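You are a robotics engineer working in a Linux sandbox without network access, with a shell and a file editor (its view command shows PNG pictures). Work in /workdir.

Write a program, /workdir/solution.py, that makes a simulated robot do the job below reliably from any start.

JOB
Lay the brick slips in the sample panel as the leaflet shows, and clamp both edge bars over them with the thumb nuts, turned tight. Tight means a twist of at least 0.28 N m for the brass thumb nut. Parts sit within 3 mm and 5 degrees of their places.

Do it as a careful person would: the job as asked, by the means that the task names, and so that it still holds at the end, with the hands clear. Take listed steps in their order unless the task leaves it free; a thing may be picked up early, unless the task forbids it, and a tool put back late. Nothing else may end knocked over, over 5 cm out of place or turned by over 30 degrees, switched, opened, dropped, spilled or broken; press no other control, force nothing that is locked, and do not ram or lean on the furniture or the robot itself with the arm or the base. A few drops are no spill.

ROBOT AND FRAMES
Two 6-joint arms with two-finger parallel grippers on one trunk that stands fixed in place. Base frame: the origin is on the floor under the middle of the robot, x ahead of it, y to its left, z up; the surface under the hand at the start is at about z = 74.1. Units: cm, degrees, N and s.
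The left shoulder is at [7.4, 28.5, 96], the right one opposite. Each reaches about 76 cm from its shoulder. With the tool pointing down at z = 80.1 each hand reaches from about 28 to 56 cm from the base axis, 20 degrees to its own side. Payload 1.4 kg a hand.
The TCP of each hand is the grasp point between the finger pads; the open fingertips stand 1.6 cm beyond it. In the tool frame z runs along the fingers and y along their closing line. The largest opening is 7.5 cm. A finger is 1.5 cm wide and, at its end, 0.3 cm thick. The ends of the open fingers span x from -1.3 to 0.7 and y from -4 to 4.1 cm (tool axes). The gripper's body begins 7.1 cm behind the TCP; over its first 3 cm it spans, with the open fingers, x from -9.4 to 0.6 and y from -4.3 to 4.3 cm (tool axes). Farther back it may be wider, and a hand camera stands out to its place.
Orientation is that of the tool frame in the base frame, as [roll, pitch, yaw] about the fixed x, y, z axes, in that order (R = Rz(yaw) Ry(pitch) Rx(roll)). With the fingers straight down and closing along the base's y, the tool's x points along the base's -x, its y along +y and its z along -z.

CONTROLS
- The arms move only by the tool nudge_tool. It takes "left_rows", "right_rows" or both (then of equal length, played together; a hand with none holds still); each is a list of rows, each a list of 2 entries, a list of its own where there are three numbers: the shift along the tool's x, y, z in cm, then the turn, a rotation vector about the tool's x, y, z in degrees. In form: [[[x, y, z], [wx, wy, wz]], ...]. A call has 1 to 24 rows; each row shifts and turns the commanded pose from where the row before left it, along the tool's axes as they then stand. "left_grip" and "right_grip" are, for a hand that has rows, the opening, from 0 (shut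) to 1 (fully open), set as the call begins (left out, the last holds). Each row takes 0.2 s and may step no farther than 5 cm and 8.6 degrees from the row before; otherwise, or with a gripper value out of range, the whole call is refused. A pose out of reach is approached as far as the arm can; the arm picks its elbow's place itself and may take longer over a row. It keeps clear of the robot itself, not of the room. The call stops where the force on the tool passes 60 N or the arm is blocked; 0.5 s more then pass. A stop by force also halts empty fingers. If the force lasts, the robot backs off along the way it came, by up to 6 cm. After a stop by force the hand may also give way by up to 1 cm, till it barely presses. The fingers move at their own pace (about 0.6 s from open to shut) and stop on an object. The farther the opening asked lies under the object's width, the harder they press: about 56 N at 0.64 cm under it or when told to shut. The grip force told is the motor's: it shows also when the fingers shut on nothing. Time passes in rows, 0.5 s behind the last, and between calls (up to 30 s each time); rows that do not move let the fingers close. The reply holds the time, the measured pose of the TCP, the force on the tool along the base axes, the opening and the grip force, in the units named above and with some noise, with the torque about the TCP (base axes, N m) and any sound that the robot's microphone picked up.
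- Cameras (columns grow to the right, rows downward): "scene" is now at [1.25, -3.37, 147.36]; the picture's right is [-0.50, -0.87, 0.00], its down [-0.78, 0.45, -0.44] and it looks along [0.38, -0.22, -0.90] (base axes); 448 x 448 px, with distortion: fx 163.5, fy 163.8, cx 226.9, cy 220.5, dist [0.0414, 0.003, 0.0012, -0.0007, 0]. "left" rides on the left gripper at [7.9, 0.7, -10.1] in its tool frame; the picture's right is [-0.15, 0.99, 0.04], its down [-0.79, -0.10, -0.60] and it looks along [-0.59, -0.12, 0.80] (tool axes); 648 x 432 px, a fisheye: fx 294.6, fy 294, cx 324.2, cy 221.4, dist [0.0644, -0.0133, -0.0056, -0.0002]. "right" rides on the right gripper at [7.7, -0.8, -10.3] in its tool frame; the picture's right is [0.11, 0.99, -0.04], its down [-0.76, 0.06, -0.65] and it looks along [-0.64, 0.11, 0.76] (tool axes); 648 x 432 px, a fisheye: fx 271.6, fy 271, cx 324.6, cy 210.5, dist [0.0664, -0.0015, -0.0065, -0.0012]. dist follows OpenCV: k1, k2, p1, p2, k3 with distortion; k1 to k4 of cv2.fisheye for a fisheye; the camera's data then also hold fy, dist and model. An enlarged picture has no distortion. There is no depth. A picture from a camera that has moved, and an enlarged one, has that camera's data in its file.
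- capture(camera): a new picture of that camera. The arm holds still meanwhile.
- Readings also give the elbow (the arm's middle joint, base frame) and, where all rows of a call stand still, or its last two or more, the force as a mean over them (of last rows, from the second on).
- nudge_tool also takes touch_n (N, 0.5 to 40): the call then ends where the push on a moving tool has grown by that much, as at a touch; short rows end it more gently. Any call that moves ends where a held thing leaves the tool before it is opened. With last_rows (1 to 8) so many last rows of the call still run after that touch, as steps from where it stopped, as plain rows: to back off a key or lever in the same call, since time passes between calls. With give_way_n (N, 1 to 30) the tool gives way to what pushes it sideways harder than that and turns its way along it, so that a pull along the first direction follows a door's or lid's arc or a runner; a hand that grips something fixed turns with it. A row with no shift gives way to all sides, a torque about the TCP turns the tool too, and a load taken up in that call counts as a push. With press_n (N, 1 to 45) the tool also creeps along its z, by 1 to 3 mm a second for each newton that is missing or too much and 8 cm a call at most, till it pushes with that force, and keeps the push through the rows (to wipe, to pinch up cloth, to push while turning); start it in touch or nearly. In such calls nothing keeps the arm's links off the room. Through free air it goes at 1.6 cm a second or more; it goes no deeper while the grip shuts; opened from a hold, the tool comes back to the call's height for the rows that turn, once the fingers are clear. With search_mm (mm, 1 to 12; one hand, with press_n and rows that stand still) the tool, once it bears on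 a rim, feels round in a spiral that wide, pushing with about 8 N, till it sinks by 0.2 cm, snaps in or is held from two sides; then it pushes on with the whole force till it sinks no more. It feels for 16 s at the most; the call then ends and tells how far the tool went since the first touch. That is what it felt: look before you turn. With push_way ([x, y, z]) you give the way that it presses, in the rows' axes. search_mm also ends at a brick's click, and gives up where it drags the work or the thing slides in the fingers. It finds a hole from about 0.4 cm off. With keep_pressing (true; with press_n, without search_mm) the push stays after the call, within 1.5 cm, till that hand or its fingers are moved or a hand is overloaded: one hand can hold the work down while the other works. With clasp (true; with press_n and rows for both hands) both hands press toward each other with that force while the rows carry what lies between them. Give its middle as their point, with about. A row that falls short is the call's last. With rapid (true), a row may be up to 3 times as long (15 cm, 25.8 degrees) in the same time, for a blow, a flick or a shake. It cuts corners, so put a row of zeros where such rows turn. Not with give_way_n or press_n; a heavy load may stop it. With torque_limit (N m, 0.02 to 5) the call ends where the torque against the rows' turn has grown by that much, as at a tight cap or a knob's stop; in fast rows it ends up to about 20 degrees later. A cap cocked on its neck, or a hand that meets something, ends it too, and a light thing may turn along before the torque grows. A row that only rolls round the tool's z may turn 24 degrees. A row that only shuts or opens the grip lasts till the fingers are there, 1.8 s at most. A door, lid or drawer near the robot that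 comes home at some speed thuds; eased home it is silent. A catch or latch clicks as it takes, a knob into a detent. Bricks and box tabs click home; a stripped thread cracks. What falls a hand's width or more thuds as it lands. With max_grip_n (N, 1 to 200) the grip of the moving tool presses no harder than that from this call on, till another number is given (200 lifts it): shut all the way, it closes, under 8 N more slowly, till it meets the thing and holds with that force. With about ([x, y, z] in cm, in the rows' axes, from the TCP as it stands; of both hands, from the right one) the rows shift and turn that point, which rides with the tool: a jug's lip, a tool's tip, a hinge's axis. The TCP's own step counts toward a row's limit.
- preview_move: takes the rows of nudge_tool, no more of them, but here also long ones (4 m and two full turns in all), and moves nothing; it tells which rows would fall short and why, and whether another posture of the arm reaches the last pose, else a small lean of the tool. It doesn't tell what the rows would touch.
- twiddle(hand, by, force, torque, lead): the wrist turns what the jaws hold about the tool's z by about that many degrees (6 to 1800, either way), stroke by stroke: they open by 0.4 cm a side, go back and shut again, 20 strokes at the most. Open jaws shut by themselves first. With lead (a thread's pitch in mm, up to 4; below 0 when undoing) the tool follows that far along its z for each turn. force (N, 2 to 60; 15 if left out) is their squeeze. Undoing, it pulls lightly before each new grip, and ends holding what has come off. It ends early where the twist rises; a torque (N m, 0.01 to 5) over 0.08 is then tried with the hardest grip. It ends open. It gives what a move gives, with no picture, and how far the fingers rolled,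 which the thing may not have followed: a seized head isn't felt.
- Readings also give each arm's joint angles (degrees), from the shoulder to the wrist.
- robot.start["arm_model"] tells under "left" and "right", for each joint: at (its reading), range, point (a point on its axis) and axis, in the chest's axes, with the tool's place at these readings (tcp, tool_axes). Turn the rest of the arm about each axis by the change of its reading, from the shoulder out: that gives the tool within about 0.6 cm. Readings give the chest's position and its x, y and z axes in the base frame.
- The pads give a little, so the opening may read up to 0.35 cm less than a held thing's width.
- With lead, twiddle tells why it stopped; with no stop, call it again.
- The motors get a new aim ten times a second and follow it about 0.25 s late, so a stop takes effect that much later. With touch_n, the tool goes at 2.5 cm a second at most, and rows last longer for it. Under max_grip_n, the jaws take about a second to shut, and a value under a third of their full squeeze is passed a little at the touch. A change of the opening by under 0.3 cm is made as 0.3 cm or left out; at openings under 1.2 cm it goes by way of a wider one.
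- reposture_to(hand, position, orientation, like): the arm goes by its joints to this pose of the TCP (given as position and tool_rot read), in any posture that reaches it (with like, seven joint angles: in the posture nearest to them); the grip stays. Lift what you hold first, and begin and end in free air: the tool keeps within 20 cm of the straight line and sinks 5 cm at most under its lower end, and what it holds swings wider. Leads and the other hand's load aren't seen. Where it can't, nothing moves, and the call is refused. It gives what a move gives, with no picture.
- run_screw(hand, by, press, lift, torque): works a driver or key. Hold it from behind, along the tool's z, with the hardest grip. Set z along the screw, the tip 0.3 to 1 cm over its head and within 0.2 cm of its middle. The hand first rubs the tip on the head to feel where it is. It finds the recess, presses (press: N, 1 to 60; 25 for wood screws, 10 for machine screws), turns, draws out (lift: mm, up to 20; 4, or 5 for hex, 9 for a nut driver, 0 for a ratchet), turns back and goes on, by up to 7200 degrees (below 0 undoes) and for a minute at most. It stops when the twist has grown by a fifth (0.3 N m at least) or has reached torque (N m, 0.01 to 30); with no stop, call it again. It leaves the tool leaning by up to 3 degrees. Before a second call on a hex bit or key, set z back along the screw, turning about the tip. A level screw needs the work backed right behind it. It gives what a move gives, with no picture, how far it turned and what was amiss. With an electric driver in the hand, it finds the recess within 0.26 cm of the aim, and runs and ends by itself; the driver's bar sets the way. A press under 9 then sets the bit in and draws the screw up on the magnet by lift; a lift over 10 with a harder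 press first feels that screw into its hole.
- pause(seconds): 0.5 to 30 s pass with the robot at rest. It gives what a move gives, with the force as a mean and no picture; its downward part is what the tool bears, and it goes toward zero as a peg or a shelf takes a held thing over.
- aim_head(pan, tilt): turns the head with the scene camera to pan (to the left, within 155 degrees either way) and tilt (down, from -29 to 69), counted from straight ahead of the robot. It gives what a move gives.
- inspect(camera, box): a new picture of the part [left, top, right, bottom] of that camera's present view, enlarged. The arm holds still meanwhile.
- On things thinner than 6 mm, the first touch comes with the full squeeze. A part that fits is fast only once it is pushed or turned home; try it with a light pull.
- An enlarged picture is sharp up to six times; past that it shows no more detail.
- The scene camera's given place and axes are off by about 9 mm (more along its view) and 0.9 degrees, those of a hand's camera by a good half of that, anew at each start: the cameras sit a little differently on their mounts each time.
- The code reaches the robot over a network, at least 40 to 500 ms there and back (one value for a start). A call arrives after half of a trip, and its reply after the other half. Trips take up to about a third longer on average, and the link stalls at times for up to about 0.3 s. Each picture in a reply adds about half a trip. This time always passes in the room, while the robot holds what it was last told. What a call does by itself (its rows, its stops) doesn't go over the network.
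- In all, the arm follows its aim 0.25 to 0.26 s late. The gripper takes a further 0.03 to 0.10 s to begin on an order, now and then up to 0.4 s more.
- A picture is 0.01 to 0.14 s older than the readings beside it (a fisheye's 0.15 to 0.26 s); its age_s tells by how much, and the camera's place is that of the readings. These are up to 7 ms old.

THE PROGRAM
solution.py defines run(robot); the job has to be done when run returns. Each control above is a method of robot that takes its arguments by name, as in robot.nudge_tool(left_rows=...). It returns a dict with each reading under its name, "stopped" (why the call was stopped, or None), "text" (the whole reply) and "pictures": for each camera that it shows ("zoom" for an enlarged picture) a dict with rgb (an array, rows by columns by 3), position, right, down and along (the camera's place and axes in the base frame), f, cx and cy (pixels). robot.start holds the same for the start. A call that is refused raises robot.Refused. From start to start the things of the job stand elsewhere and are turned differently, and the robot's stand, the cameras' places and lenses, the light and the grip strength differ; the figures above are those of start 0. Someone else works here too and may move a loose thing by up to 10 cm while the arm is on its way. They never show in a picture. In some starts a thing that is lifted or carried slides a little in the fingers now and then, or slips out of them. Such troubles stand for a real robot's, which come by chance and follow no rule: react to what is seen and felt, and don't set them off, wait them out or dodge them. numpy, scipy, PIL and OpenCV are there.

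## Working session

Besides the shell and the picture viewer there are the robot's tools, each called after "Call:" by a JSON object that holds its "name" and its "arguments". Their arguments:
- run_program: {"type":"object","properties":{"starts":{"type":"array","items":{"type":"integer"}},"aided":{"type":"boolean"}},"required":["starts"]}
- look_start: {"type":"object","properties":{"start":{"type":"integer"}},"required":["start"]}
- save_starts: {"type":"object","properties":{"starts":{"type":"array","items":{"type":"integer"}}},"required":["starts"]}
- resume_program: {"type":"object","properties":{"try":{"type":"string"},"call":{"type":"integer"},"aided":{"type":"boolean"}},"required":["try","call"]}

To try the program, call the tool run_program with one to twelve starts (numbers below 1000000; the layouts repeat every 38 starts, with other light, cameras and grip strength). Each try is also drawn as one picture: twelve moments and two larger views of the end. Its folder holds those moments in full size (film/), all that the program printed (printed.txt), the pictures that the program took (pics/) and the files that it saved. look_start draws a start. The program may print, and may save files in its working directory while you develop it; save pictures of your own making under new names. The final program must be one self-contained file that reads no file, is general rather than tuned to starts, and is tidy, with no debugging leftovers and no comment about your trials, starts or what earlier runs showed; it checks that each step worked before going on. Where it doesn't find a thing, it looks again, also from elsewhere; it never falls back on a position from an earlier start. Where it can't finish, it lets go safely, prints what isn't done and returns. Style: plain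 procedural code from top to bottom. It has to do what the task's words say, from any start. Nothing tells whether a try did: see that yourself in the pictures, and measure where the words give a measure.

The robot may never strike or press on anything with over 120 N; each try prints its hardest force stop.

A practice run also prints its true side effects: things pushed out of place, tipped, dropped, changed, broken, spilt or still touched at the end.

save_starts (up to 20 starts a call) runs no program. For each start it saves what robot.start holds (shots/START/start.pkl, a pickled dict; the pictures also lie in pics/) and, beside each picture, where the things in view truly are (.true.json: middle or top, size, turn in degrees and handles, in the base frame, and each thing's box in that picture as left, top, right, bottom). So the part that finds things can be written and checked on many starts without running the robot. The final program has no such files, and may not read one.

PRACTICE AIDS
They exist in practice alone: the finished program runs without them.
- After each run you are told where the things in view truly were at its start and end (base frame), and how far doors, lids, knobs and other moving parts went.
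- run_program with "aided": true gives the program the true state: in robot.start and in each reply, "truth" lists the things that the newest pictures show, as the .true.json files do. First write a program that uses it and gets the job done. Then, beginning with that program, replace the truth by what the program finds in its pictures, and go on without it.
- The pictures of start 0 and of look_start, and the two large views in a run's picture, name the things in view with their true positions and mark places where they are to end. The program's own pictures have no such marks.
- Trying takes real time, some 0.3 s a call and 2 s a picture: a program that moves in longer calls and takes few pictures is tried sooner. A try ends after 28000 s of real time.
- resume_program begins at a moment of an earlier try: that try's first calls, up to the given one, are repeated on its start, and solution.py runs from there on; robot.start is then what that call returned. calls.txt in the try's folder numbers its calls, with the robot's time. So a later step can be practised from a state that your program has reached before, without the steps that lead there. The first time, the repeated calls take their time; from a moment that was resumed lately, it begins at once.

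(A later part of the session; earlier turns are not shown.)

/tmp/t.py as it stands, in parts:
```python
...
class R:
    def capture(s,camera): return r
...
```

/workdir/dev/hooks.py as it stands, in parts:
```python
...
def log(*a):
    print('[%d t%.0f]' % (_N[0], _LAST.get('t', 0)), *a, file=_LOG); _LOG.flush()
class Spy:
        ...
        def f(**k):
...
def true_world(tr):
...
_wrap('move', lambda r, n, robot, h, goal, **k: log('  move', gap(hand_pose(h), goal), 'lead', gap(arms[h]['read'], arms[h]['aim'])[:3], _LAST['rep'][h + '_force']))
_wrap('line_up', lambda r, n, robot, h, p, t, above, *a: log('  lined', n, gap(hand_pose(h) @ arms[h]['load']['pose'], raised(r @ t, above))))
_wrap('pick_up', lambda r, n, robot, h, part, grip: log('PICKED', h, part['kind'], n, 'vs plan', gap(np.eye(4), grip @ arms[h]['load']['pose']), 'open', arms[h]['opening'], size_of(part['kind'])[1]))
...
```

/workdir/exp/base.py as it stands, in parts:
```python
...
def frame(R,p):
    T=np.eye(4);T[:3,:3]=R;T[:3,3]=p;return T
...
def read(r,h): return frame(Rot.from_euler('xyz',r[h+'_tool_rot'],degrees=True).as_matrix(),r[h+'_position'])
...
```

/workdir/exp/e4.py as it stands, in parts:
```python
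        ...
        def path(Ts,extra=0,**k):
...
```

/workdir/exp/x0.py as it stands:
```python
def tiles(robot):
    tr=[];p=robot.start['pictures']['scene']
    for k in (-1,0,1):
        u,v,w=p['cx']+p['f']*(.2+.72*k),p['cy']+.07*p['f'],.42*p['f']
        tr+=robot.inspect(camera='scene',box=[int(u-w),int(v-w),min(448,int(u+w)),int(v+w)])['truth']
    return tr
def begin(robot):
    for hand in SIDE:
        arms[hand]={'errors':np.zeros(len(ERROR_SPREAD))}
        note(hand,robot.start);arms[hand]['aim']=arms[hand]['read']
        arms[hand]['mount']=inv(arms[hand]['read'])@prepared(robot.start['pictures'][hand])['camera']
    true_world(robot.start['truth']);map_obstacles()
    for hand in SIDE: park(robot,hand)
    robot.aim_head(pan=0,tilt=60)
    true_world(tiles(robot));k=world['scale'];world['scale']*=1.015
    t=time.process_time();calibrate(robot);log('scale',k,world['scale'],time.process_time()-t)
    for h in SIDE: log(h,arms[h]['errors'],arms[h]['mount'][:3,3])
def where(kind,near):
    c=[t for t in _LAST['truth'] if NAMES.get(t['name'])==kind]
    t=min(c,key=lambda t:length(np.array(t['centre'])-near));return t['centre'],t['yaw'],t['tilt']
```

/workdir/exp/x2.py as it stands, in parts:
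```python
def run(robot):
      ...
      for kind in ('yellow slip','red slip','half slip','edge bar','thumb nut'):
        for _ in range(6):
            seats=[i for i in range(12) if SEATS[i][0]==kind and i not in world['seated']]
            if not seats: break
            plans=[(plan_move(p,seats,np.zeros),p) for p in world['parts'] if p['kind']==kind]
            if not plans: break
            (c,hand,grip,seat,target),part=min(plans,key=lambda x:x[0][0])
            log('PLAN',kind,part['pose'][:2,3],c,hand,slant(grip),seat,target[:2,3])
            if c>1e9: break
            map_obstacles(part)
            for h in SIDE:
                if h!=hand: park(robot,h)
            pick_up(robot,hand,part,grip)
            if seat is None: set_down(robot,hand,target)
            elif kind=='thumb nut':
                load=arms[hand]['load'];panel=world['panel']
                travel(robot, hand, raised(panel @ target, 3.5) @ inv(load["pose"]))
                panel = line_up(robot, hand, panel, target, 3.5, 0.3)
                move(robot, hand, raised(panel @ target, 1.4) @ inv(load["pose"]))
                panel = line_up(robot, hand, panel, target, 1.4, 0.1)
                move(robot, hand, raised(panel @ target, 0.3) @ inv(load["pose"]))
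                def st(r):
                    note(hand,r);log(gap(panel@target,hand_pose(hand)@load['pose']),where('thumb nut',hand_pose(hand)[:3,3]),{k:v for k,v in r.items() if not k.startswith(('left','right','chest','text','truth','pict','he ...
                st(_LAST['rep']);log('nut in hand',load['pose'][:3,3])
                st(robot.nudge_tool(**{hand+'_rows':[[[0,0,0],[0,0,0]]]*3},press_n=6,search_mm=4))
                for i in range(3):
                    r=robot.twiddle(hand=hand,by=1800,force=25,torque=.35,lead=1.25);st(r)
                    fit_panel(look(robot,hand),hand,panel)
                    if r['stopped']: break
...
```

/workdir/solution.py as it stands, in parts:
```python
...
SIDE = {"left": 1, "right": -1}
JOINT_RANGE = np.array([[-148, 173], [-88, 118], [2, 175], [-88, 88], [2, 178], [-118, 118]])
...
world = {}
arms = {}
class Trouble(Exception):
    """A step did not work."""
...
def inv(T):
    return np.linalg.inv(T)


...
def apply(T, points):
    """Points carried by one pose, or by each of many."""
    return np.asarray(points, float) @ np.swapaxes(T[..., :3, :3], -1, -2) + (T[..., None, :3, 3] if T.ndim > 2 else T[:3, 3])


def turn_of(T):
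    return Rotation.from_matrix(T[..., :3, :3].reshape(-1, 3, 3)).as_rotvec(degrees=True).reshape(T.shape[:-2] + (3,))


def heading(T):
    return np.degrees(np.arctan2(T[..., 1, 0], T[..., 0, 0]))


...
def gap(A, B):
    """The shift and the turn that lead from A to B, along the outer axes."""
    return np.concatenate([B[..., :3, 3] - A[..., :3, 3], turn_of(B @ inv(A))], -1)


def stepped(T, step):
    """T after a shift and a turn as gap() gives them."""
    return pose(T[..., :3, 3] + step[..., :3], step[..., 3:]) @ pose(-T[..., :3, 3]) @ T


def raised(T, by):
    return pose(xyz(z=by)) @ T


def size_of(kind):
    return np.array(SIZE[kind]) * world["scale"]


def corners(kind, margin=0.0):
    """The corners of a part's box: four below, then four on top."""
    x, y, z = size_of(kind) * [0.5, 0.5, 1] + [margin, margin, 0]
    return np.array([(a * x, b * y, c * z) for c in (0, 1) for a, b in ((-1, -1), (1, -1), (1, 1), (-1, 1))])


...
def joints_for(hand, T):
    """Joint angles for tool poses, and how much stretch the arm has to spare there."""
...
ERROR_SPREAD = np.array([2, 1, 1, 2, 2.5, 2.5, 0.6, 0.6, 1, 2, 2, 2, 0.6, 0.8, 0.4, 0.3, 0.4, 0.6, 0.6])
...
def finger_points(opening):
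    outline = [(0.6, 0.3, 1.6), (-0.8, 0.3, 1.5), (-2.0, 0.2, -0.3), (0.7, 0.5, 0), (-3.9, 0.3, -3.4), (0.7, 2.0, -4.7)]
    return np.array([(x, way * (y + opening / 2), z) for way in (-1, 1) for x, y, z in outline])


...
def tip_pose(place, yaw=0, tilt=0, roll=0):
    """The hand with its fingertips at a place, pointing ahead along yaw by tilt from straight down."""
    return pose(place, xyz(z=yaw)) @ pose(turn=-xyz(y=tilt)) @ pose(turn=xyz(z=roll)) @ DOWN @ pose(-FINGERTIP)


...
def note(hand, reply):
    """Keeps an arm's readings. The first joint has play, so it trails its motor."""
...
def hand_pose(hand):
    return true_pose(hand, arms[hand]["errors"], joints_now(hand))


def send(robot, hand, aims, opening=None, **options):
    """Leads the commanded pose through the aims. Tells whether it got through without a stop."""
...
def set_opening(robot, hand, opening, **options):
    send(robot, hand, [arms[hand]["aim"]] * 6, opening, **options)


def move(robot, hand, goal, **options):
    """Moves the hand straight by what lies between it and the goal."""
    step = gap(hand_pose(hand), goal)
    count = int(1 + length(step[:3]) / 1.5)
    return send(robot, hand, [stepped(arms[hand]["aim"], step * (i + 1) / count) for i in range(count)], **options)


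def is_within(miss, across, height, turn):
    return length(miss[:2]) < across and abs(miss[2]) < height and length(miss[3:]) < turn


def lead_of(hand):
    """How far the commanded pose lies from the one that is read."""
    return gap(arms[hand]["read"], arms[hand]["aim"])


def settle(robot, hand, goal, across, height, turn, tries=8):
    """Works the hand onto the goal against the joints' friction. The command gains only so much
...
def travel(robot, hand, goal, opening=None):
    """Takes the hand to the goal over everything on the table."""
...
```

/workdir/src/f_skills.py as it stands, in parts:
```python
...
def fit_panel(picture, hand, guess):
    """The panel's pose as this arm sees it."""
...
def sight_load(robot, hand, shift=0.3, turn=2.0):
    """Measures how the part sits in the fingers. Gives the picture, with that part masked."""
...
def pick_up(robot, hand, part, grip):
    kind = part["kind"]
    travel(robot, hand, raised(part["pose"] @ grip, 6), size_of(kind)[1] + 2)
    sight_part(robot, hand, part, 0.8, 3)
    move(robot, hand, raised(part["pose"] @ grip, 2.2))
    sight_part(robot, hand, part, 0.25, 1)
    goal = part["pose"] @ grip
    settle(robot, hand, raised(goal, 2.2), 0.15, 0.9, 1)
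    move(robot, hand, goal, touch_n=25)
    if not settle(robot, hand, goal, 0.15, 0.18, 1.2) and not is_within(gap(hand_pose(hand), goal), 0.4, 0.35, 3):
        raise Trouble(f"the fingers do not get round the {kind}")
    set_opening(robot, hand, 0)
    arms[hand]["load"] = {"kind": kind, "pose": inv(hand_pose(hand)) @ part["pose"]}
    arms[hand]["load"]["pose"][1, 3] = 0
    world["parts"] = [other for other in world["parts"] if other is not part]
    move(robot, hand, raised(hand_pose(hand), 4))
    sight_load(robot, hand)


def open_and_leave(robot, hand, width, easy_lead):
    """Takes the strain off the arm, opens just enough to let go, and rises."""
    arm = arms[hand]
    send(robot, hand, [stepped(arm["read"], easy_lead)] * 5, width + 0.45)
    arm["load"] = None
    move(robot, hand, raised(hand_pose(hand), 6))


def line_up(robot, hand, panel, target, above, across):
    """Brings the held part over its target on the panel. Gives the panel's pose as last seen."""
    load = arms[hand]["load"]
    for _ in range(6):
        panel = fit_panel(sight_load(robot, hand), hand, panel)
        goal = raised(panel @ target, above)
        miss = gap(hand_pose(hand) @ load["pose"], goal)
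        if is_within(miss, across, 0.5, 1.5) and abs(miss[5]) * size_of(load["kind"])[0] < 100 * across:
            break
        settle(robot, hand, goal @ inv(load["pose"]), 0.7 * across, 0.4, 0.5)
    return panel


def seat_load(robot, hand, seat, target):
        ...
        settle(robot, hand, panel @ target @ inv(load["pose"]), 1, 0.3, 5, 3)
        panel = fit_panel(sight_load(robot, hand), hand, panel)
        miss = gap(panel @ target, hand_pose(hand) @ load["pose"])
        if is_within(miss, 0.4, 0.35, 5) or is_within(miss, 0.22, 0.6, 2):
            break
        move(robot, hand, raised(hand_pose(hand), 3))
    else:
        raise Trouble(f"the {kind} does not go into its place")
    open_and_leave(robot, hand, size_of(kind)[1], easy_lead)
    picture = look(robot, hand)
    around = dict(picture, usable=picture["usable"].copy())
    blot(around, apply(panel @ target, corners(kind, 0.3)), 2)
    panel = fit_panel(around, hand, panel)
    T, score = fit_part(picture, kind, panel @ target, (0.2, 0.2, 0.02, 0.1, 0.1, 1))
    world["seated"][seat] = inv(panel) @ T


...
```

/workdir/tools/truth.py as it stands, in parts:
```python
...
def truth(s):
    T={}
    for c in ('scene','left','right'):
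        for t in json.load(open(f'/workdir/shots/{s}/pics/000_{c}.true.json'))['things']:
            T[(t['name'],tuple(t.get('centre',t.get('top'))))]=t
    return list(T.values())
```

View /tmp/a.png

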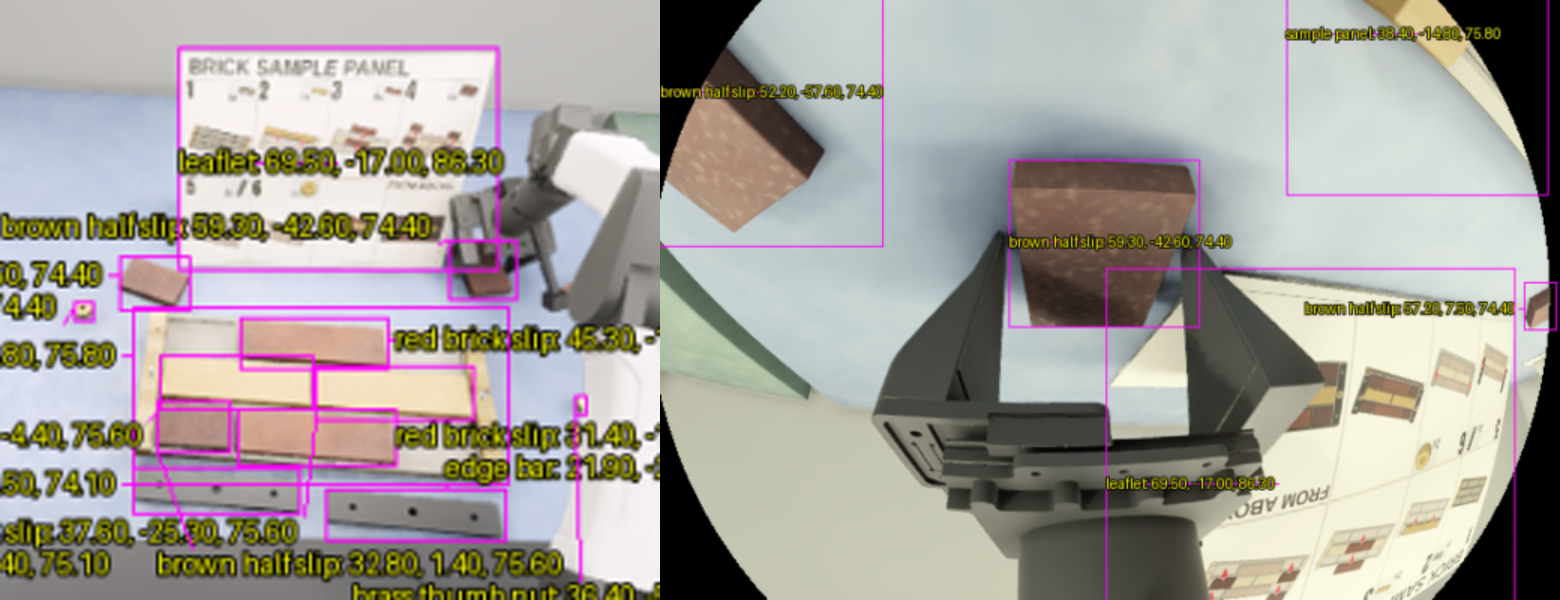

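```bash
cd /workdir && python3 - <<'EOF'
s=open('src/f_skills.py').read()
a=s.index('    goal = part["pose"] @ grip');b=s.index('    set_opening(robot, hand, 0)')
s=s[:a]+'''    goal = part["pose"] @ grip
    settle(robot, hand, raised(goal, 2.2), 0.25, 1.2, 1.5)
    move(robot, hand, goal, touch_n=25)
    for across in (0.6, 0.12 if kind == "thumb nut" else 0.35):
        too_low = max(gap(hand_pose(hand), goal)[2], 0)
        settle(robot, hand, raised(goal, -too_low - 0.15), across, 0.32, 2, 5)
    if not is_within(gap(hand_pose(hand), raised(goal, -0.3)), 0.6, 0.65, 3):
        raise Trouble(f"the fingers do not get round the {kind}")
'''+s[b:]
a=s.index('def line_up(');b=s.index('    open_and_leave(robot, hand, size_of(kind)[1], easy_lead)')
s=s[:a]+'''def line_up(robot, hand, panel, target, across, height, rounds):
    """Brings the held part to a pose in the panel's frame, by sight. Gives the panel's pose as
    last seen, and whether the part was seen there."""
    load = arms[hand]["load"]
    for left in range(rounds, -1, -1):
        panel = fit_panel(sight_load(robot, hand), hand, panel)
        miss = gap(hand_pose(hand) @ load["pose"], panel @ target)
        if is_within(miss, across, height, 3) and abs(miss[5]) * size_of(load["kind"])[0] < 100 * across:
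            return panel, True
        if left:
            settle(robot, hand, panel @ target @ inv(load["pose"]), min(0.7 * across, 0.1), 0.8 * height, 0.5, rounds)
    return panel, False


def carry_over(robot, hand, target):
    """Brings the held part well above a pose in the panel's frame. Gives the panel's pose as seen."""
    load = arms[hand]["load"]
    travel(robot, hand, world["panel"] @ raised(target, 3.8) @ inv(load["pose"]))
    panel = fit_panel(sight_load(robot, hand), hand, world["panel"])
    settle(robot, hand, panel @ raised(target, 3.8) @ inv(load["pose"]), 0.25, 0.9, 1)
    return panel


def seat_load(robot, hand, seat, target):
    """Lowers the held slip or bar into its seat and lets go."""
    load = arms[hand]["load"]
    kind, panel = load["kind"], carry_over(robot, hand, target)
    mouth, across = (2.4, 0.1) if kind == "edge bar" else (1.4, 0.15)
    for _ in range(4):
        move(robot, hand, panel @ raised(target, mouth) @ inv(load["pose"]))
        panel, _ = line_up(robot, hand, panel, raised(target, mouth), across, 0.55, 5)
        easy_lead = lead_of(hand)
        # With a deep grip the fingertips come down on the ribs before the slip reaches the floor.
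        tips = apply(inv(load["pose"]), finger_points(0))[:, 2].min()
        rest = 0 if kind == "edge bar" else max(0.75 * world["scale"] - tips, 0)
        for above in np.linspace(mouth, rest - 0.2, round(mouth) + 2)[1:]:
            move(robot, hand, panel @ raised(target, above) @ inv(load["pose"]), touch_n=25)
        panel, home = line_up(robot, hand, panel, raised(target, rest), 0.26, 0.3, 3)
        if home:
            break
        send(robot, hand, [raised(stepped(arms[hand]["read"], easy_lead), 3)])
    else:
        raise Trouble(f"the {kind} does not go into its place")
'''+s[b:]
open('src/f_skills.py','w').write(s)
s=open('exp/x2.py').read()
a=s.index("                travel(robot, hand");b=s.index("                move(robot, hand, raised(panel @ target, 0.3)")
s=s[:a]+'''                panel=carry_over(robot,hand,target)
                move(robot, hand, raised(panel @ target, 1.4) @ inv(load["pose"]))
                panel,_ = line_up(robot, hand, panel, raised(target, 1.4), 0.1,.5,5)
'''+s[b:]
s=s.replace("            if c>1e9: break","            if c>1e9: break\n            if kind=='thumb nut': pickle.dump((world,arms),open('state%d.pkl'%_N[0],'wb'))")
open('exp/x2.py','w').write(s)
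s=open('exp/x0.py').read()
s=s.replace("true_world(tiles(robot))","true_world(tiles(robot)+robot.capture(camera='scene')['truth'])")
open('exp/x0.py','w').write(s)
s=open('dev/hooks.py').read()
s=s.replace("lambda r, n, robot, h, p, t, above, *a: log('  lined', n, gap(hand_pose(h) @ arms[h]['load']['pose'], raised(r @ t, above)))","lambda r, n, robot, h, p, t, *a: log('  lined', r[1], n, gap(hand_pose(h) @ arms[h]['load']['pose'], r[0] @ t))")
open('dev/hooks.py','w').write(s)
EOF
cat src/[a-f]_*.py dev/hooks.py exp/x0.py exp/x2.py > solution.py
```

```text
(no output)
```

Call:
{"name": "run_program", "arguments": {"starts": [3], "aided": true}}

```text
start 3: the program ran to its end; ended at 514 s after 304 calls; force stops 0; side effects: none; picture: runs/017_start3/film.png
truly, at the start (base frame, cm): sample panel middle [38.4, -14.8, 75.8], turned -95.0 degrees; yellow brick slip middle [33.3, 24.9, 74.4], turned -7.0 degrees; yellow brick slip middle [28.5, -45.0, 74.4], turned 8.0 degrees; red brick slip middle [34.3, 15.9, 74.4], turned -12.0 degrees; red brick slip middle [29.4, -61.2, 74.4], turned 142.0 degrees; brown half slip middle [57.2, 7.5, 74.4], turned -113.0 degrees; brown half slip middle [34.4, 36.2, 74.4], turned -109.0 degrees; brown half slip middle [59.3, -42.6, 74.4], turned 7.0 degrees; brown half slip middle [52.2, -57.6, 74.4], turned -150.0 degrees; edge bar middle [24.8, -1.5, 74.1], turned -5.0 degrees; edge bar middle [21.9, -25.5, 74.1], turned -5.0 degrees; brass thumb nut middle [52.1, 17.8, 74.4], turned -47.0 degrees; brass thumb nut middle [36.4, -50.8, 74.4], turned 133.0 degrees; leaflet middle [68.6, -17.3, 86.3], turned -95.0 degrees; fence nut middle [46.3, 46.8, 74.3], turned -141.0 degrees
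truly, at the end (base frame, cm): sample panel middle [38.4, -14.8, 75.8], turned -95.0 degrees; yellow brick slip middle [39.1, -4.4, 75.6], turned -95.0 degrees; yellow brick slip middle [37.5, -25.2, 75.6], turned 85.0 degrees; red brick slip middle [31.5, -14.3, 75.6], turned -95.0 degrees; red brick slip middle [45.3, -15.4, 75.6], turned -95.0 degrees; brown half slip middle [46.4, 0.3, 75.6], turned 85.0 degrees; brown half slip middle [32.8, 1.4, 75.6], turned 85.0 degrees; brown half slip middle [43.9, -31.0, 75.6], turned 85.0 degrees; brown half slip middle [30.1, -29.9, 75.6], turned -95.0 degrees; edge bar middle [24.8, -1.5, 74.1], turned -5.0 degrees; edge bar middle [21.9, -25.5, 74.1], turned -5.0 degrees; brass thumb nut middle [52.1, 17.8, 74.4], turned -47.0 degrees; brass thumb nut middle [36.4, -50.8, 74.4], turned 133.0 degrees; cross screwdriver middle [38.7, 62.4, 75.1], turned 82.0 degrees
```

```bash
cd /workdir && grep -E 'PLAN|SEATED|TROUBLE|STOP|SOUND' runs/017_start3/out.txt | tail -n +9; tail -22 runs/017_start3/out.txt
```

```text
[157 t285] PLAN half slip [34.4 36.2] -2.3906179542127717 left 0.0 4 [-15.78  -6.91]
[184 t323] SEATED left 4 18 [ 0.02  0.12 -0.01 -0.    0.07 -0.12]
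[184 t323] PLAN half slip [ 59.3 -42.6] -0.30788251495612773 right 17.999999999999986 7 [15.78  6.91]
[214 t371] SEATED right 7 15 [-0.06 -0.09  0.    0.01  0.08 -0.16]
[214 t371] PLAN half slip [ 52.2 -57.6] 0.917060895285772 right 17.999999999999986 6 [15.78 -6.91]
[240 t403] SEATED right 6 14 [ 0.03 -0.08 -0.    0.02  0.07 -0.02]
[240 t403] PLAN half slip [57.2  7.5] 10.957906547178247 right 36.00000000000001 None [35. 21.]
[255 t429] PLAN half slip [35. 21.] -1.3184738064997013 left 9.999999999999975 5 [-15.78   6.91]
[278 t474] SEATED left 5 11 [-0.01 -0.04  0.    0.   -0.02  0.15]
[278 t474] PLAN edge bar [ 21.9 -25.5] -0.6182833012129039 right 0.0 9 [21.86  0.  ]
[304 t514] TROUBLE in pick_up the fingers do not get round the edge bar
[272 t467]    fit#150 fit_part 0.85 [ 0.02  0.    0.03 -0.02 -0.1  -0.08]
[272 t467]    fit#151 fit_panel 0.76 [ 0.05  0.05 -0.05 -0.19 -0.02 -0.1 ]
[272 t467]   lined True 1 [ 0.03  0.06 -0.13  0.02  0.04  0.2 ]
[273 t469]   move [ 0.04  0.05 -0.02  0.02  0.04  0.2 ] lead [-0.47  0.   -0.89] [-0.5, 0.8, 0.4]
[274 t470]   move [ 0.04  0.07  0.02  0.01 -0.06  0.25] lead [-0.45  0.05 -0.87] [0.0, -0.6, 0.3]
[275 t470]    fit#152 fit_part 0.81 [ 0.   -0.01  0.04 -0.18  0.56  0.19]
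[275 t470]    fit#153 fit_panel 0.80 [ 0.02  0.02 -0.06 -0.28 -0.12 -0.14]
[275 t470]   lined True 1 [ 0.04  0.06  0.13  0.49  0.36 -0.07]
[277 t474]   move [ 0.44 -0.3   1.37 -0.82 -0.99  0.15] lead [-0.1  -0.23  0.4 ] [1.3, -1.6, -1.6]
[278 t474]    fit#154 fit_panel 0.68 [-0.06 -0.08  0.18  0.51  0.02  0.13]
[278 t474]    fit#155 fit_part 0.68 [ 0.01  0.04  0.   -0.    0.02  0.15]
[278 t474] SEATED left 5 11 [-0.01 -0.04  0.    0.   -0.02  0.15]
[278 t474] PLAN edge bar [ 21.9 -25.5] -0.6182833012129039 right 0.0 9 [21.86  0.  ]
[283 t494]    fit#156 fit_part 0.75 [ 0.02  0.04 -0.08  0.01  0.29  0.05]
[284 t495]   move [-0.38 -0.11 -3.25 -0.83  0.91  0.47] lead [-0.78 -0.4  -3.79] [0.4, 0.7, 1.9]
[285 t495]    fit#157 fit_part 0.77 [-0.01 -0.01  0.02  0.02  0.16 -0.16]
[293 t503]   settle False 8 [-0.12  0.02 -2.95  0.18 -0.02 -0.29]
[294 t504]   move [-0.12  0.01 -5.15  0.17 -0.12 -0.43] lead [ -1.82  -0.56 -12.2 ] [-0.1, -2.1, -0.3]
[299 t509]   settle False 5 [-0.12  0.01 -5.3   0.17 -0.12 -0.43]
[304 t514]   settle False 5 [-0.12  0.01 -5.3   0.17 -0.12 -0.43]
[304 t514] TROUBLE in pick_up the fingers do not get round the edge bar
[304 t514] END the fingers do not get round the edge bar
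```

```bash
cd /workdir && cat > exp/x4.py <<'EOF'
def run(robot):
    robot=Spy(robot);out=[]
    for h in SIDE:
        arms[h]={'errors':np.zeros(len(ERROR_SPREAD))};note(h,robot.start)
    def rp(h,R):
        note(h,robot.reposture_to(hand=h,position=R[:3,3].tolist(),orientation=Rotation.from_matrix(R[:3,:3]).as_euler('xyz',degrees=True).tolist()));arms[h]['aim']=R
    h='right';rp(h,tip_pose([35,-25,88]))
    for z in (73.9,82):
      for y in (-2,-15,-28,-42,-55):
        for yaw,tilt in ((90,0),(90,25),(-90,0),(0,0),(0,-20)):
            s=''
            for x in range(14,28,2):
                T=tip_pose([x,y,z],yaw,tilt);q,sp=joints_for(h,T)
                if (q<JOINT_RANGE[:,0]).any() or (q>JOINT_RANGE[:,1]).any(): s+='-';continue
                D=inv(arms[h]['aim'])@T
                t=robot.preview_move(right_rows=[[D[:3,3].tolist(),turn_of(D).tolist()]])['text'];out.append((x,y,z,yaw,tilt,q,t))
                s+='.' if t.startswith('every') else 'X'
            log(z,y,yaw,tilt,s)
    pickle.dump(out,open('pv.pkl','wb'))
EOF
cat src/[a-f]_*.py dev/hooks.py exp/x0.py exp/x4.py > solution.py
```

```text
(no output)
```

Call:
{"name": "resume_program", "arguments": {"try": "017_start3", "call": 283, "aided": true}}

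```text
start 3: the program ran to its end; ended at 563 s after 273 calls; force stops 0; side effects: none; picture: runs/018_start3/film.png
truly, at the start (base frame, cm): sample panel middle [38.4, -14.8, 75.8], turned -95.0 degrees; yellow brick slip middle [33.3, 24.9, 74.4], turned -7.0 degrees; yellow brick slip middle [28.5, -45.0, 74.4], turned 8.0 degrees; red brick slip middle [34.3, 15.9, 74.4], turned -12.0 degrees; red brick slip middle [29.4, -61.2, 74.4], turned 142.0 degrees; brown half slip middle [57.2, 7.5, 74.4], turned -113.0 degrees; brown half slip middle [34.4, 36.2, 74.4], turned -109.0 degrees; brown half slip middle [59.3, -42.6, 74.4], turned 7.0 degrees; brown half slip middle [52.2, -57.6, 74.4], turned -150.0 degrees; edge bar middle [24.8, -1.5, 74.1], turned -5.0 degrees; edge bar middle [21.9, -25.5, 74.1], turned -5.0 degrees; brass thumb nut middle [52.1, 17.8, 74.4], turned -47.0 degrees; brass thumb nut middle [36.4, -50.8, 74.4], turned 133.0 degrees; leaflet middle [68.6, -17.3, 86.3], turned -95.0 degrees; fence nut middle [46.3, 46.8, 74.3], turned -141.0 degrees
truly, at the end (base frame, cm): sample panel middle [38.4, -14.8, 75.8], turned -95.0 degrees; yellow brick slip middle [39.1, -4.4, 75.6], turned -95.0 degrees; yellow brick slip middle [37.5, -25.2, 75.6], turned 85.0 degrees; red brick slip middle [31.5, -14.3, 75.6], turned -95.0 degrees; red brick slip middle [45.3, -15.4, 75.6], turned -95.0 degrees; brown half slip middle [46.4, 0.3, 75.6], turned 85.0 degrees; brown half slip middle [32.8, 1.4, 75.6], turned 85.0 degrees; brown half slip middle [43.9, -31.0, 75.6], turned 85.0 degrees; brown half slip middle [30.1, -29.9, 75.6], turned -95.0 degrees; edge bar middle [24.8, -1.5, 74.1], turned -5.0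 degrees; edge bar middle [21.9, -25.5, 74.1], turned -5.0 degrees; brass thumb nut middle [52.1, 17.8, 74.4], turned -47.0 degrees; brass thumb nut middle [36.4, -50.8, 74.4], turned 133.0 degrees; leaflet middle [69.3, -17.1, 86.3], turned -92.0 degrees; cross screwdriver middle [38.7, 62.4, 75.1], turned 82.0 degrees
```

```bash
cd /workdir && cut -d']' -f2 runs/018*/out.txt | paste - - - - -; python3 -c "
import pickle,glob
L=[l for l in pickle.load(open(glob.glob('runs/018*/pv.pkl')[0],'rb')) if not l[-1].startswith('every')]
for l in L[::6]: print(l[:5],l[5].round(),l[6][:230])"
```

```text
 73.9 -2 90 0 XXXX...	 73.9 -2 90 25 XXXX...	 73.9 -2 -90 0 -------	 73.9 -2 0 0 XX.....	 73.9 -2 0 -20 X......
 73.9 -15 90 0 XXXX...	 73.9 -15 90 25 XXXX...	 73.9 -15 -90 0 ------.	 73.9 -15 0 0 XX.....	 73.9 -15 0 -20 X......
 73.9 -28 90 0 XXXX...	 73.9 -28 90 25 -XXX...	 73.9 -28 -90 0 -XXX...	 73.9 -28 0 0 XXXX...	 73.9 -28 0 -20 X......
 73.9 -42 90 0 ----...	 73.9 -42 90 25 -------	 73.9 -42 -90 0 XXXX...	 73.9 -42 0 0 XX.....	 73.9 -42 0 -20 X......
 73.9 -55 90 0 -------	 73.9 -55 90 25 -------	 73.9 -55 -90 0 .......	 73.9 -55 0 0 .......	 73.9 -55 0 -20 .......
 82 -2 90 0 XXXX...	 82 -2 90 25 XXXX...	 82 -2 -90 0 -------	 82 -2 0 0 XX.....	 82 -2 0 -20 XX.....
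 82 -15 90 0 XXXX...	 82 -15 90 25 XXXX...	 82 -15 -90 0 ------.	 82 -15 0 0 XX.....	 82 -15 0 -20 XX.....
 82 -28 90 0 XXXX...	 82 -28 90 25 XXXX...	 82 -28 -90 0 XXXX...	 82 -28 0 0 XXXXX..	 82 -28 0 -20 XX.....
 82 -42 90 0 ----...	 82 -42 90 25 -------	 82 -42 -90 0 XXXX...	 82 -42 0 0 XX.....	 82 -42 0 -20 XX.....
 82 -55 90 0 -------	 82 -55 90 25 -------	 82 -55 -90 0 .......	 82 -55 0 0 .......	 82 -55 0 -20 .......
(14, -2, 73.9, 90, 0) [ 76.  33. 118.  29.  90. -14.] right hand would fall short: row 1 (row 1: the arm would meet the robot's body; short by 12.1 cm and 32.0 degrees; no clear posture reaches the last pose from here)
(18, -2, 73.9, 90, 25) [ 64.  20. 142.  -5.  79. -24.] right hand would fall short: row 1 (row 1: the arm would meet the robot's body; short by 7.7 cm and 23.0 degrees; no clear posture reaches the last pose from here)
(16, -15, 73.9, 90, 0) [ 63.  16. 148.  16.  90. -27.] right hand would fall short: row 1 (row 1: the arm would meet the robot's body; short by 7.6 cm and 27.0 degrees; no clear posture reaches the last pose from here)
(20, -15, 73.9, 90, 25) [ 39.   7. 162.  -5.  71. -48.] right hand would fall short: row 1 (row 1: the arm would meet the robot's body; short by 3.2 cm and 13.0 degrees; no clear posture reaches the last pose from here; it does with the tool turned by [0.0, 27.0, 13.0] degrees about th
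(18, -28, 73.9, 90, 0) [ 28.   2. 167.  11.  90. -62.] right hand would fall short: row 1 (row 1: the arm would meet the robot's body; short by 5.0 cm and 20.0 degrees; no clear posture reaches the last pose from here)
(18, -28, 73.9, -90, 0) [-11.  -1. 170.  11.  90.  79.] right hand would fall short: row 1 (row 1: the arm would meet the robot's body; short by 4.9 cm and 19.0 degrees; no clear posture reaches the last pose from here)
(14, -28, 73.9, 0, -20) [  6.  23. 151.  26.  88.   6.] right hand would fall short: row 1 (row 1: the arm would meet the robot's body; short by 1.8 cm and 1.0 degrees; no clear posture reaches the last pose from here; it does with the tool turned by [0.0, 15.0, 0.0] degrees about the 
(16, -42, 73.9, 0, 0) [-40.  11. 155.  14.  90. -40.] right hand would fall short: row 1 (row 1: the arm would meet the robot's body; short by 1.7 cm and 0.0 degrees; no clear posture reaches the last pose from here; it does with the tool turned by [-21.0, 21.0, 0.0] degrees about th
(14, -2, 82, 90, 25) [ 72.   1. 140.  15.  82. -17.] right hand would fall short: row 1 (row 1: the arm would meet the robot's body; short by 8.9 cm and 26.0 degrees; no clear posture reaches the last pose from here)
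(14, -2, 82, 0, -20) [ 57.  28. 111.  52.  73.  55.] right hand would fall short: row 1 (row 1: the arm would meet the robot's body; short by 4.6 cm and 3.0 degrees; no clear posture reaches the last pose from here)
(14, -15, 82, 90, 25) [ 55. -30. 161.  28.  76. -33.] right hand would fall short: row 1 (row 1: the arm would meet the robot's body; short by 6.8 cm and 26.0 degrees; no clear posture reaches the last pose from here)
(14, -15, 82, 0, -20) [ 39.  11. 135.  49.  78.  37.] right hand would fall short: row 1 (row 1: the arm would meet the robot's body; short by 3.4 cm and 3.0 degrees; no clear posture reaches the last pose from here)
(14, -28, 82, 90, 25) [ -12.  -40.  163.   62.   66. -103.] right hand would fall short: row 1 (row 1: the arm would meet the robot's body; short by 6.3 cm and 26.0 degrees; no clear posture reaches the last pose from here)
(18, -28, 82, -90, 0) [-11. -27. 159.  48.  90.  79.] right hand would fall short: row 1 (row 1: the arm would meet the robot's body; short by 2.4 cm and 12.0 degrees; no clear posture reaches the last pose from here)
(22, -28, 82, 0, 0) [  6.  -4. 144.  41.  90.   6.] right hand would fall short: row 1 (row 1: the arm would meet the robot's body; short by 0.8 cm and 0.0 degrees; no clear posture reaches the last pose from here; it does with the tool turned by [-15.0, 0.0, 0.0] degrees about the
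(20, -42, 82, -90, 0) [-50.  -2. 142.  40.  90.  40.] right hand would fall short: row 1 (row 1: the arm would meet the robot's body; short by 0.8 cm and 3.0 degrees; no clear posture reaches the last pose from here; it does with the tool turned by [0.0, 15.0, 0.0] degrees about the 
```

```bash
cd /tmp && cat > t.py <<'EOF'
exec(open('/workdir/solution.py').read())
sys.path.insert(0,'/workdir/tools');from truth import truth
for s in range(38):
    world.clear();true_world(truth(s));o=''
    for p in world['parts']:
        x,y=p['pose'][:2,3]
        if x<24 and abs(y)<50:
            q=apply(inv(world['panel'])@p['pose'],corners(p['kind']));k=world['scale']
            o+=' | %s (%.1f,%.1f) yaw %.0f gap %.1f along %.0f'%(p['kind'][:4],x,y,heading(p['pose'])%180,-q[:,1].max()-10.4*k,q[:,0].mean())
    if o: print(s,world['panel'][:2,3],round(heading(world['panel'])),o)
EOF
python3 t.py
```

```text
0 [ 38.7 -32.9] -103  | edge (23.4,-35.7) yaw 75 gap 2.1 along 6
3 [ 38.4 -14.8] -95  | edge (21.9,-25.5) yaw 85 gap 2.9 along 12
4 [ 35.6 -31.4] -94  | edge (20.6,-16.6) yaw 83 gap 2.4 along -14 | edge (18.9,-44.3) yaw 81 gap 1.8 along 14
5 [ 37.  -19.5] -95  | edge (22.2,-4.2) yaw 92 gap 2.2 along -14 | edge (20.0,-28.5) yaw 88 gap 3.0 along 10
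6 [ 37.1 -26.7] -95  | red  (21.7,-39.3) yaw 84 gap 1.7 along 14 | edge (22.2,-17.3) yaw 86 gap 4.0 along -8
9 [ 33.7 -26. ] -95  | edge (18.5,-14.1) yaw 85 gap 3.0 along -11 | edge (16.9,-38.9) yaw 86 gap 2.2 along 14
10 [ 39.5 -21.8] -97  | edge (23.1,-35.3) yaw 81 gap 2.7 along 15
13 [ 37.  -15.6] -89  | yell (22.0,-29.7) yaw 91 gap 1.6 along 14 | edge (21.8,-5.0) yaw 91 gap 2.3 along -11
16 [ 36.3 -10.1] -87  | edge (19.3,5.0) yaw 98 gap 2.9 along -16 | edge (21.2,-20.2) yaw 94 gap 3.0 along 9
17 [ 38.8 -12.5] -84  | yell (19.5,22.6) yaw 92 gap 1.0 along -37 | edge (20.4,-6.0) yaw 98 gap 4.4 along -8
20 [ 37.4 -19.4] -87  | edge (21.9,-8.9) yaw 94 gap 3.4 along -11 | edge (21.3,-35.2) yaw 83 gap 3.9 along 15
23 [ 39.4 -18.1] -92  | edge (23.5,-2.8) yaw 95 gap 2.2 along -15 | edge (23.2,-27.6) yaw 81 gap 1.6 along 10
27 [ 38.6 -20. ] -91  | edge (23.2,-7.4) yaw 91 gap 2.5 along -12 | edge (21.4,-31.7) yaw 85 gap 3.5 along 12
28 [ 38.6 -23.7] -83  | yell (21.6,24.2) yaw 71 gap -6.9 along -50 | edge (22.0,-13.4) yaw 96 gap 2.3 along -12
30 [ 37.2 -15.1] -87  | yell (23.0,-35.0) yaw 91 gap 2.3 along 19 | edge (23.0,-5.9) yaw 91 gap 1.7 along -10 | edge (20.3,31.0) yaw 97 gap 2.1 along -47
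32 [ 34.6 -16.5] -89  | edge (19.1,-3.2) yaw 92 gap 2.3 along -14 | edge (19.2,-28.7) yaw 98 gap 1.6 along 12
34 [ 35.8 -16.9] -101  | edge (21.4,-5.3) yaw 91 gap 3.1 along -9 | edge (18.0,-34.7) yaw 83 gap 2.1 along 21
37 [ 36.7 -16.9] -94  | edge (22.8,-5.6) yaw 82 gap 2.6 along -10 | edge (20.3,-33.5) yaw 87 gap 3.6 along 18
```

```bash
cd /workdir && cat > exp/x4.py <<'EOF'
def run(robot):
    robot=Spy(robot);out=[]
    for h in SIDE:
        arms[h]={'errors':np.zeros(len(ERROR_SPREAD))};note(h,robot.start)
    def rp(h,R):
        note(h,robot.reposture_to(hand=h,position=R[:3,3].tolist(),orientation=Rotation.from_matrix(R[:3,:3]).as_euler('xyz',degrees=True).tolist()));arms[h]['aim']=R
    h='right';rp(h,tip_pose([35,-25,88]))
    def bis(f,bad,good):
        for i in range(6):
            m=(bad+good)/2;D=inv(arms[h]['aim'])@f(m)
            if robot.preview_move(right_rows=[[D[:3,3].tolist(),turn_of(D).tolist()]])['text'].startswith('every'): good=m
            else: bad=m
        return round(good,2)
    for op in (7.5,4.8,0):
        set_opening(robot,h,op)
        for y,roll in ((-12,90),(-38,-90),(-12,70),(-12,110),(-12,0)):
            log(op,y,roll,[bis(lambda x:tip_pose([x,y,74.5],0,t,roll),12,24) for t in ((0,-8) if op else (0,-15,-30))])
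    set_opening(robot,h,7.5);rp(h,tip_pose([25,-60,88],-60))
    log('side',bis(lambda y:tip_pose([17,y,74.5],-90),-38,-54),bis(lambda y:tip_pose([17,y,74.5],-90,-20),-36,-52),bis(lambda y:tip_pose([17,y,83],-90),-38,-54))
EOF
cat src/[a-f]_*.py dev/hooks.py exp/x0.py exp/x4.py > solution.py
```

```text
(no output)
```

Call:
{"name": "resume_program", "arguments": {"try": "017_start3", "call": 283, "aided": true}}

```text
start 3: the program ran to its end; ended at 563 s after 234 calls; force stops 0; side effects: none; picture: runs/019_start3/film.png
truly, at the start (base frame, cm): sample panel middle [38.4, -14.8, 75.8], turned -95.0 degrees; yellow brick slip middle [33.3, 24.9, 74.4], turned -7.0 degrees; yellow brick slip middle [28.5, -45.0, 74.4], turned 8.0 degrees; red brick slip middle [34.3, 15.9, 74.4], turned -12.0 degrees; red brick slip middle [29.4, -61.2, 74.4], turned 142.0 degrees; brown half slip middle [57.2, 7.5, 74.4], turned -113.0 degrees; brown half slip middle [34.4, 36.2, 74.4], turned -109.0 degrees; brown half slip middle [59.3, -42.6, 74.4], turned 7.0 degrees; brown half slip middle [52.2, -57.6, 74.4], turned -150.0 degrees; edge bar middle [24.8, -1.5, 74.1], turned -5.0 degrees; edge bar middle [21.9, -25.5, 74.1], turned -5.0 degrees; brass thumb nut middle [52.1, 17.8, 74.4], turned -47.0 degrees; brass thumb nut middle [36.4, -50.8, 74.4], turned 133.0 degrees; leaflet middle [68.6, -17.3, 86.3], turned -95.0 degrees; fence nut middle [46.3, 46.8, 74.3], turned -141.0 degrees
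truly, at the end (base frame, cm): sample panel middle [38.4, -14.8, 75.8], turned -95.0 degrees; yellow brick slip middle [39.1, -4.4, 75.6], turned -95.0 degrees; yellow brick slip middle [37.5, -25.2, 75.6], turned 85.0 degrees; red brick slip middle [31.5, -14.3, 75.6], turned -95.0 degrees; red brick slip middle [45.3, -15.4, 75.6], turned -95.0 degrees; brown half slip middle [46.4, 0.3, 75.6], turned 85.0 degrees; brown half slip middle [32.8, 1.4, 75.6], turned 85.0 degrees; brown half slip middle [43.9, -31.0, 75.6], turned 85.0 degrees; brown half slip middle [30.1, -29.9, 75.6], turned -95.0 degrees; edge bar middle [24.8, -1.5, 74.1], turned -5.0 degrees; edge bar middle [21.9, -25.5, 74.1], turned -5.0 degrees; brass thumb nut middle [52.1, 17.8, 74.4], turned -47.0 degrees; brass thumb nut middle [36.4, -50.8, 74.4], turned 133.0 degrees; cross screwdriver middle [38.7, 62.4, 75.1], turned 82.0 degrees
```

```bash
cd /workdir && cat runs/019*/out.txt
```

```text
[14 t498] 7.5 -12 90 [22.69, 21.56]
[26 t498] 7.5 -38 -90 [22.69, 21.56]
[38 t498] 7.5 -12 70 [22.5, 21.38]
[50 t498] 7.5 -12 110 [24, 24]
[62 t498] 7.5 -12 0 [16.88, 16.31]
[75 t515] 4.8 -12 90 [21.19, 20.25]
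[87 t515] 4.8 -38 -90 [21.19, 20.25]
[99 t515] 4.8 -12 70 [21.19, 20.06]
[111 t515] 4.8 -12 110 [24, 22.88]
[123 t515] 4.8 -12 0 [16.88, 16.31]
[142 t532] 0 -12 90 [20.44, 18.0, 15.56]
[160 t532] 0 -38 -90 [20.62, 18.19, 15.75]
[178 t532] 0 -12 70 [19.88, 17.62, 15.38]
[196 t532] 0 -12 110 [23.25, 20.62, 17.81]
[214 t532] 0 -12 0 [16.88, 15.56, 14.25]
[234 t558] side -43.75 -42.0 -44.0
```

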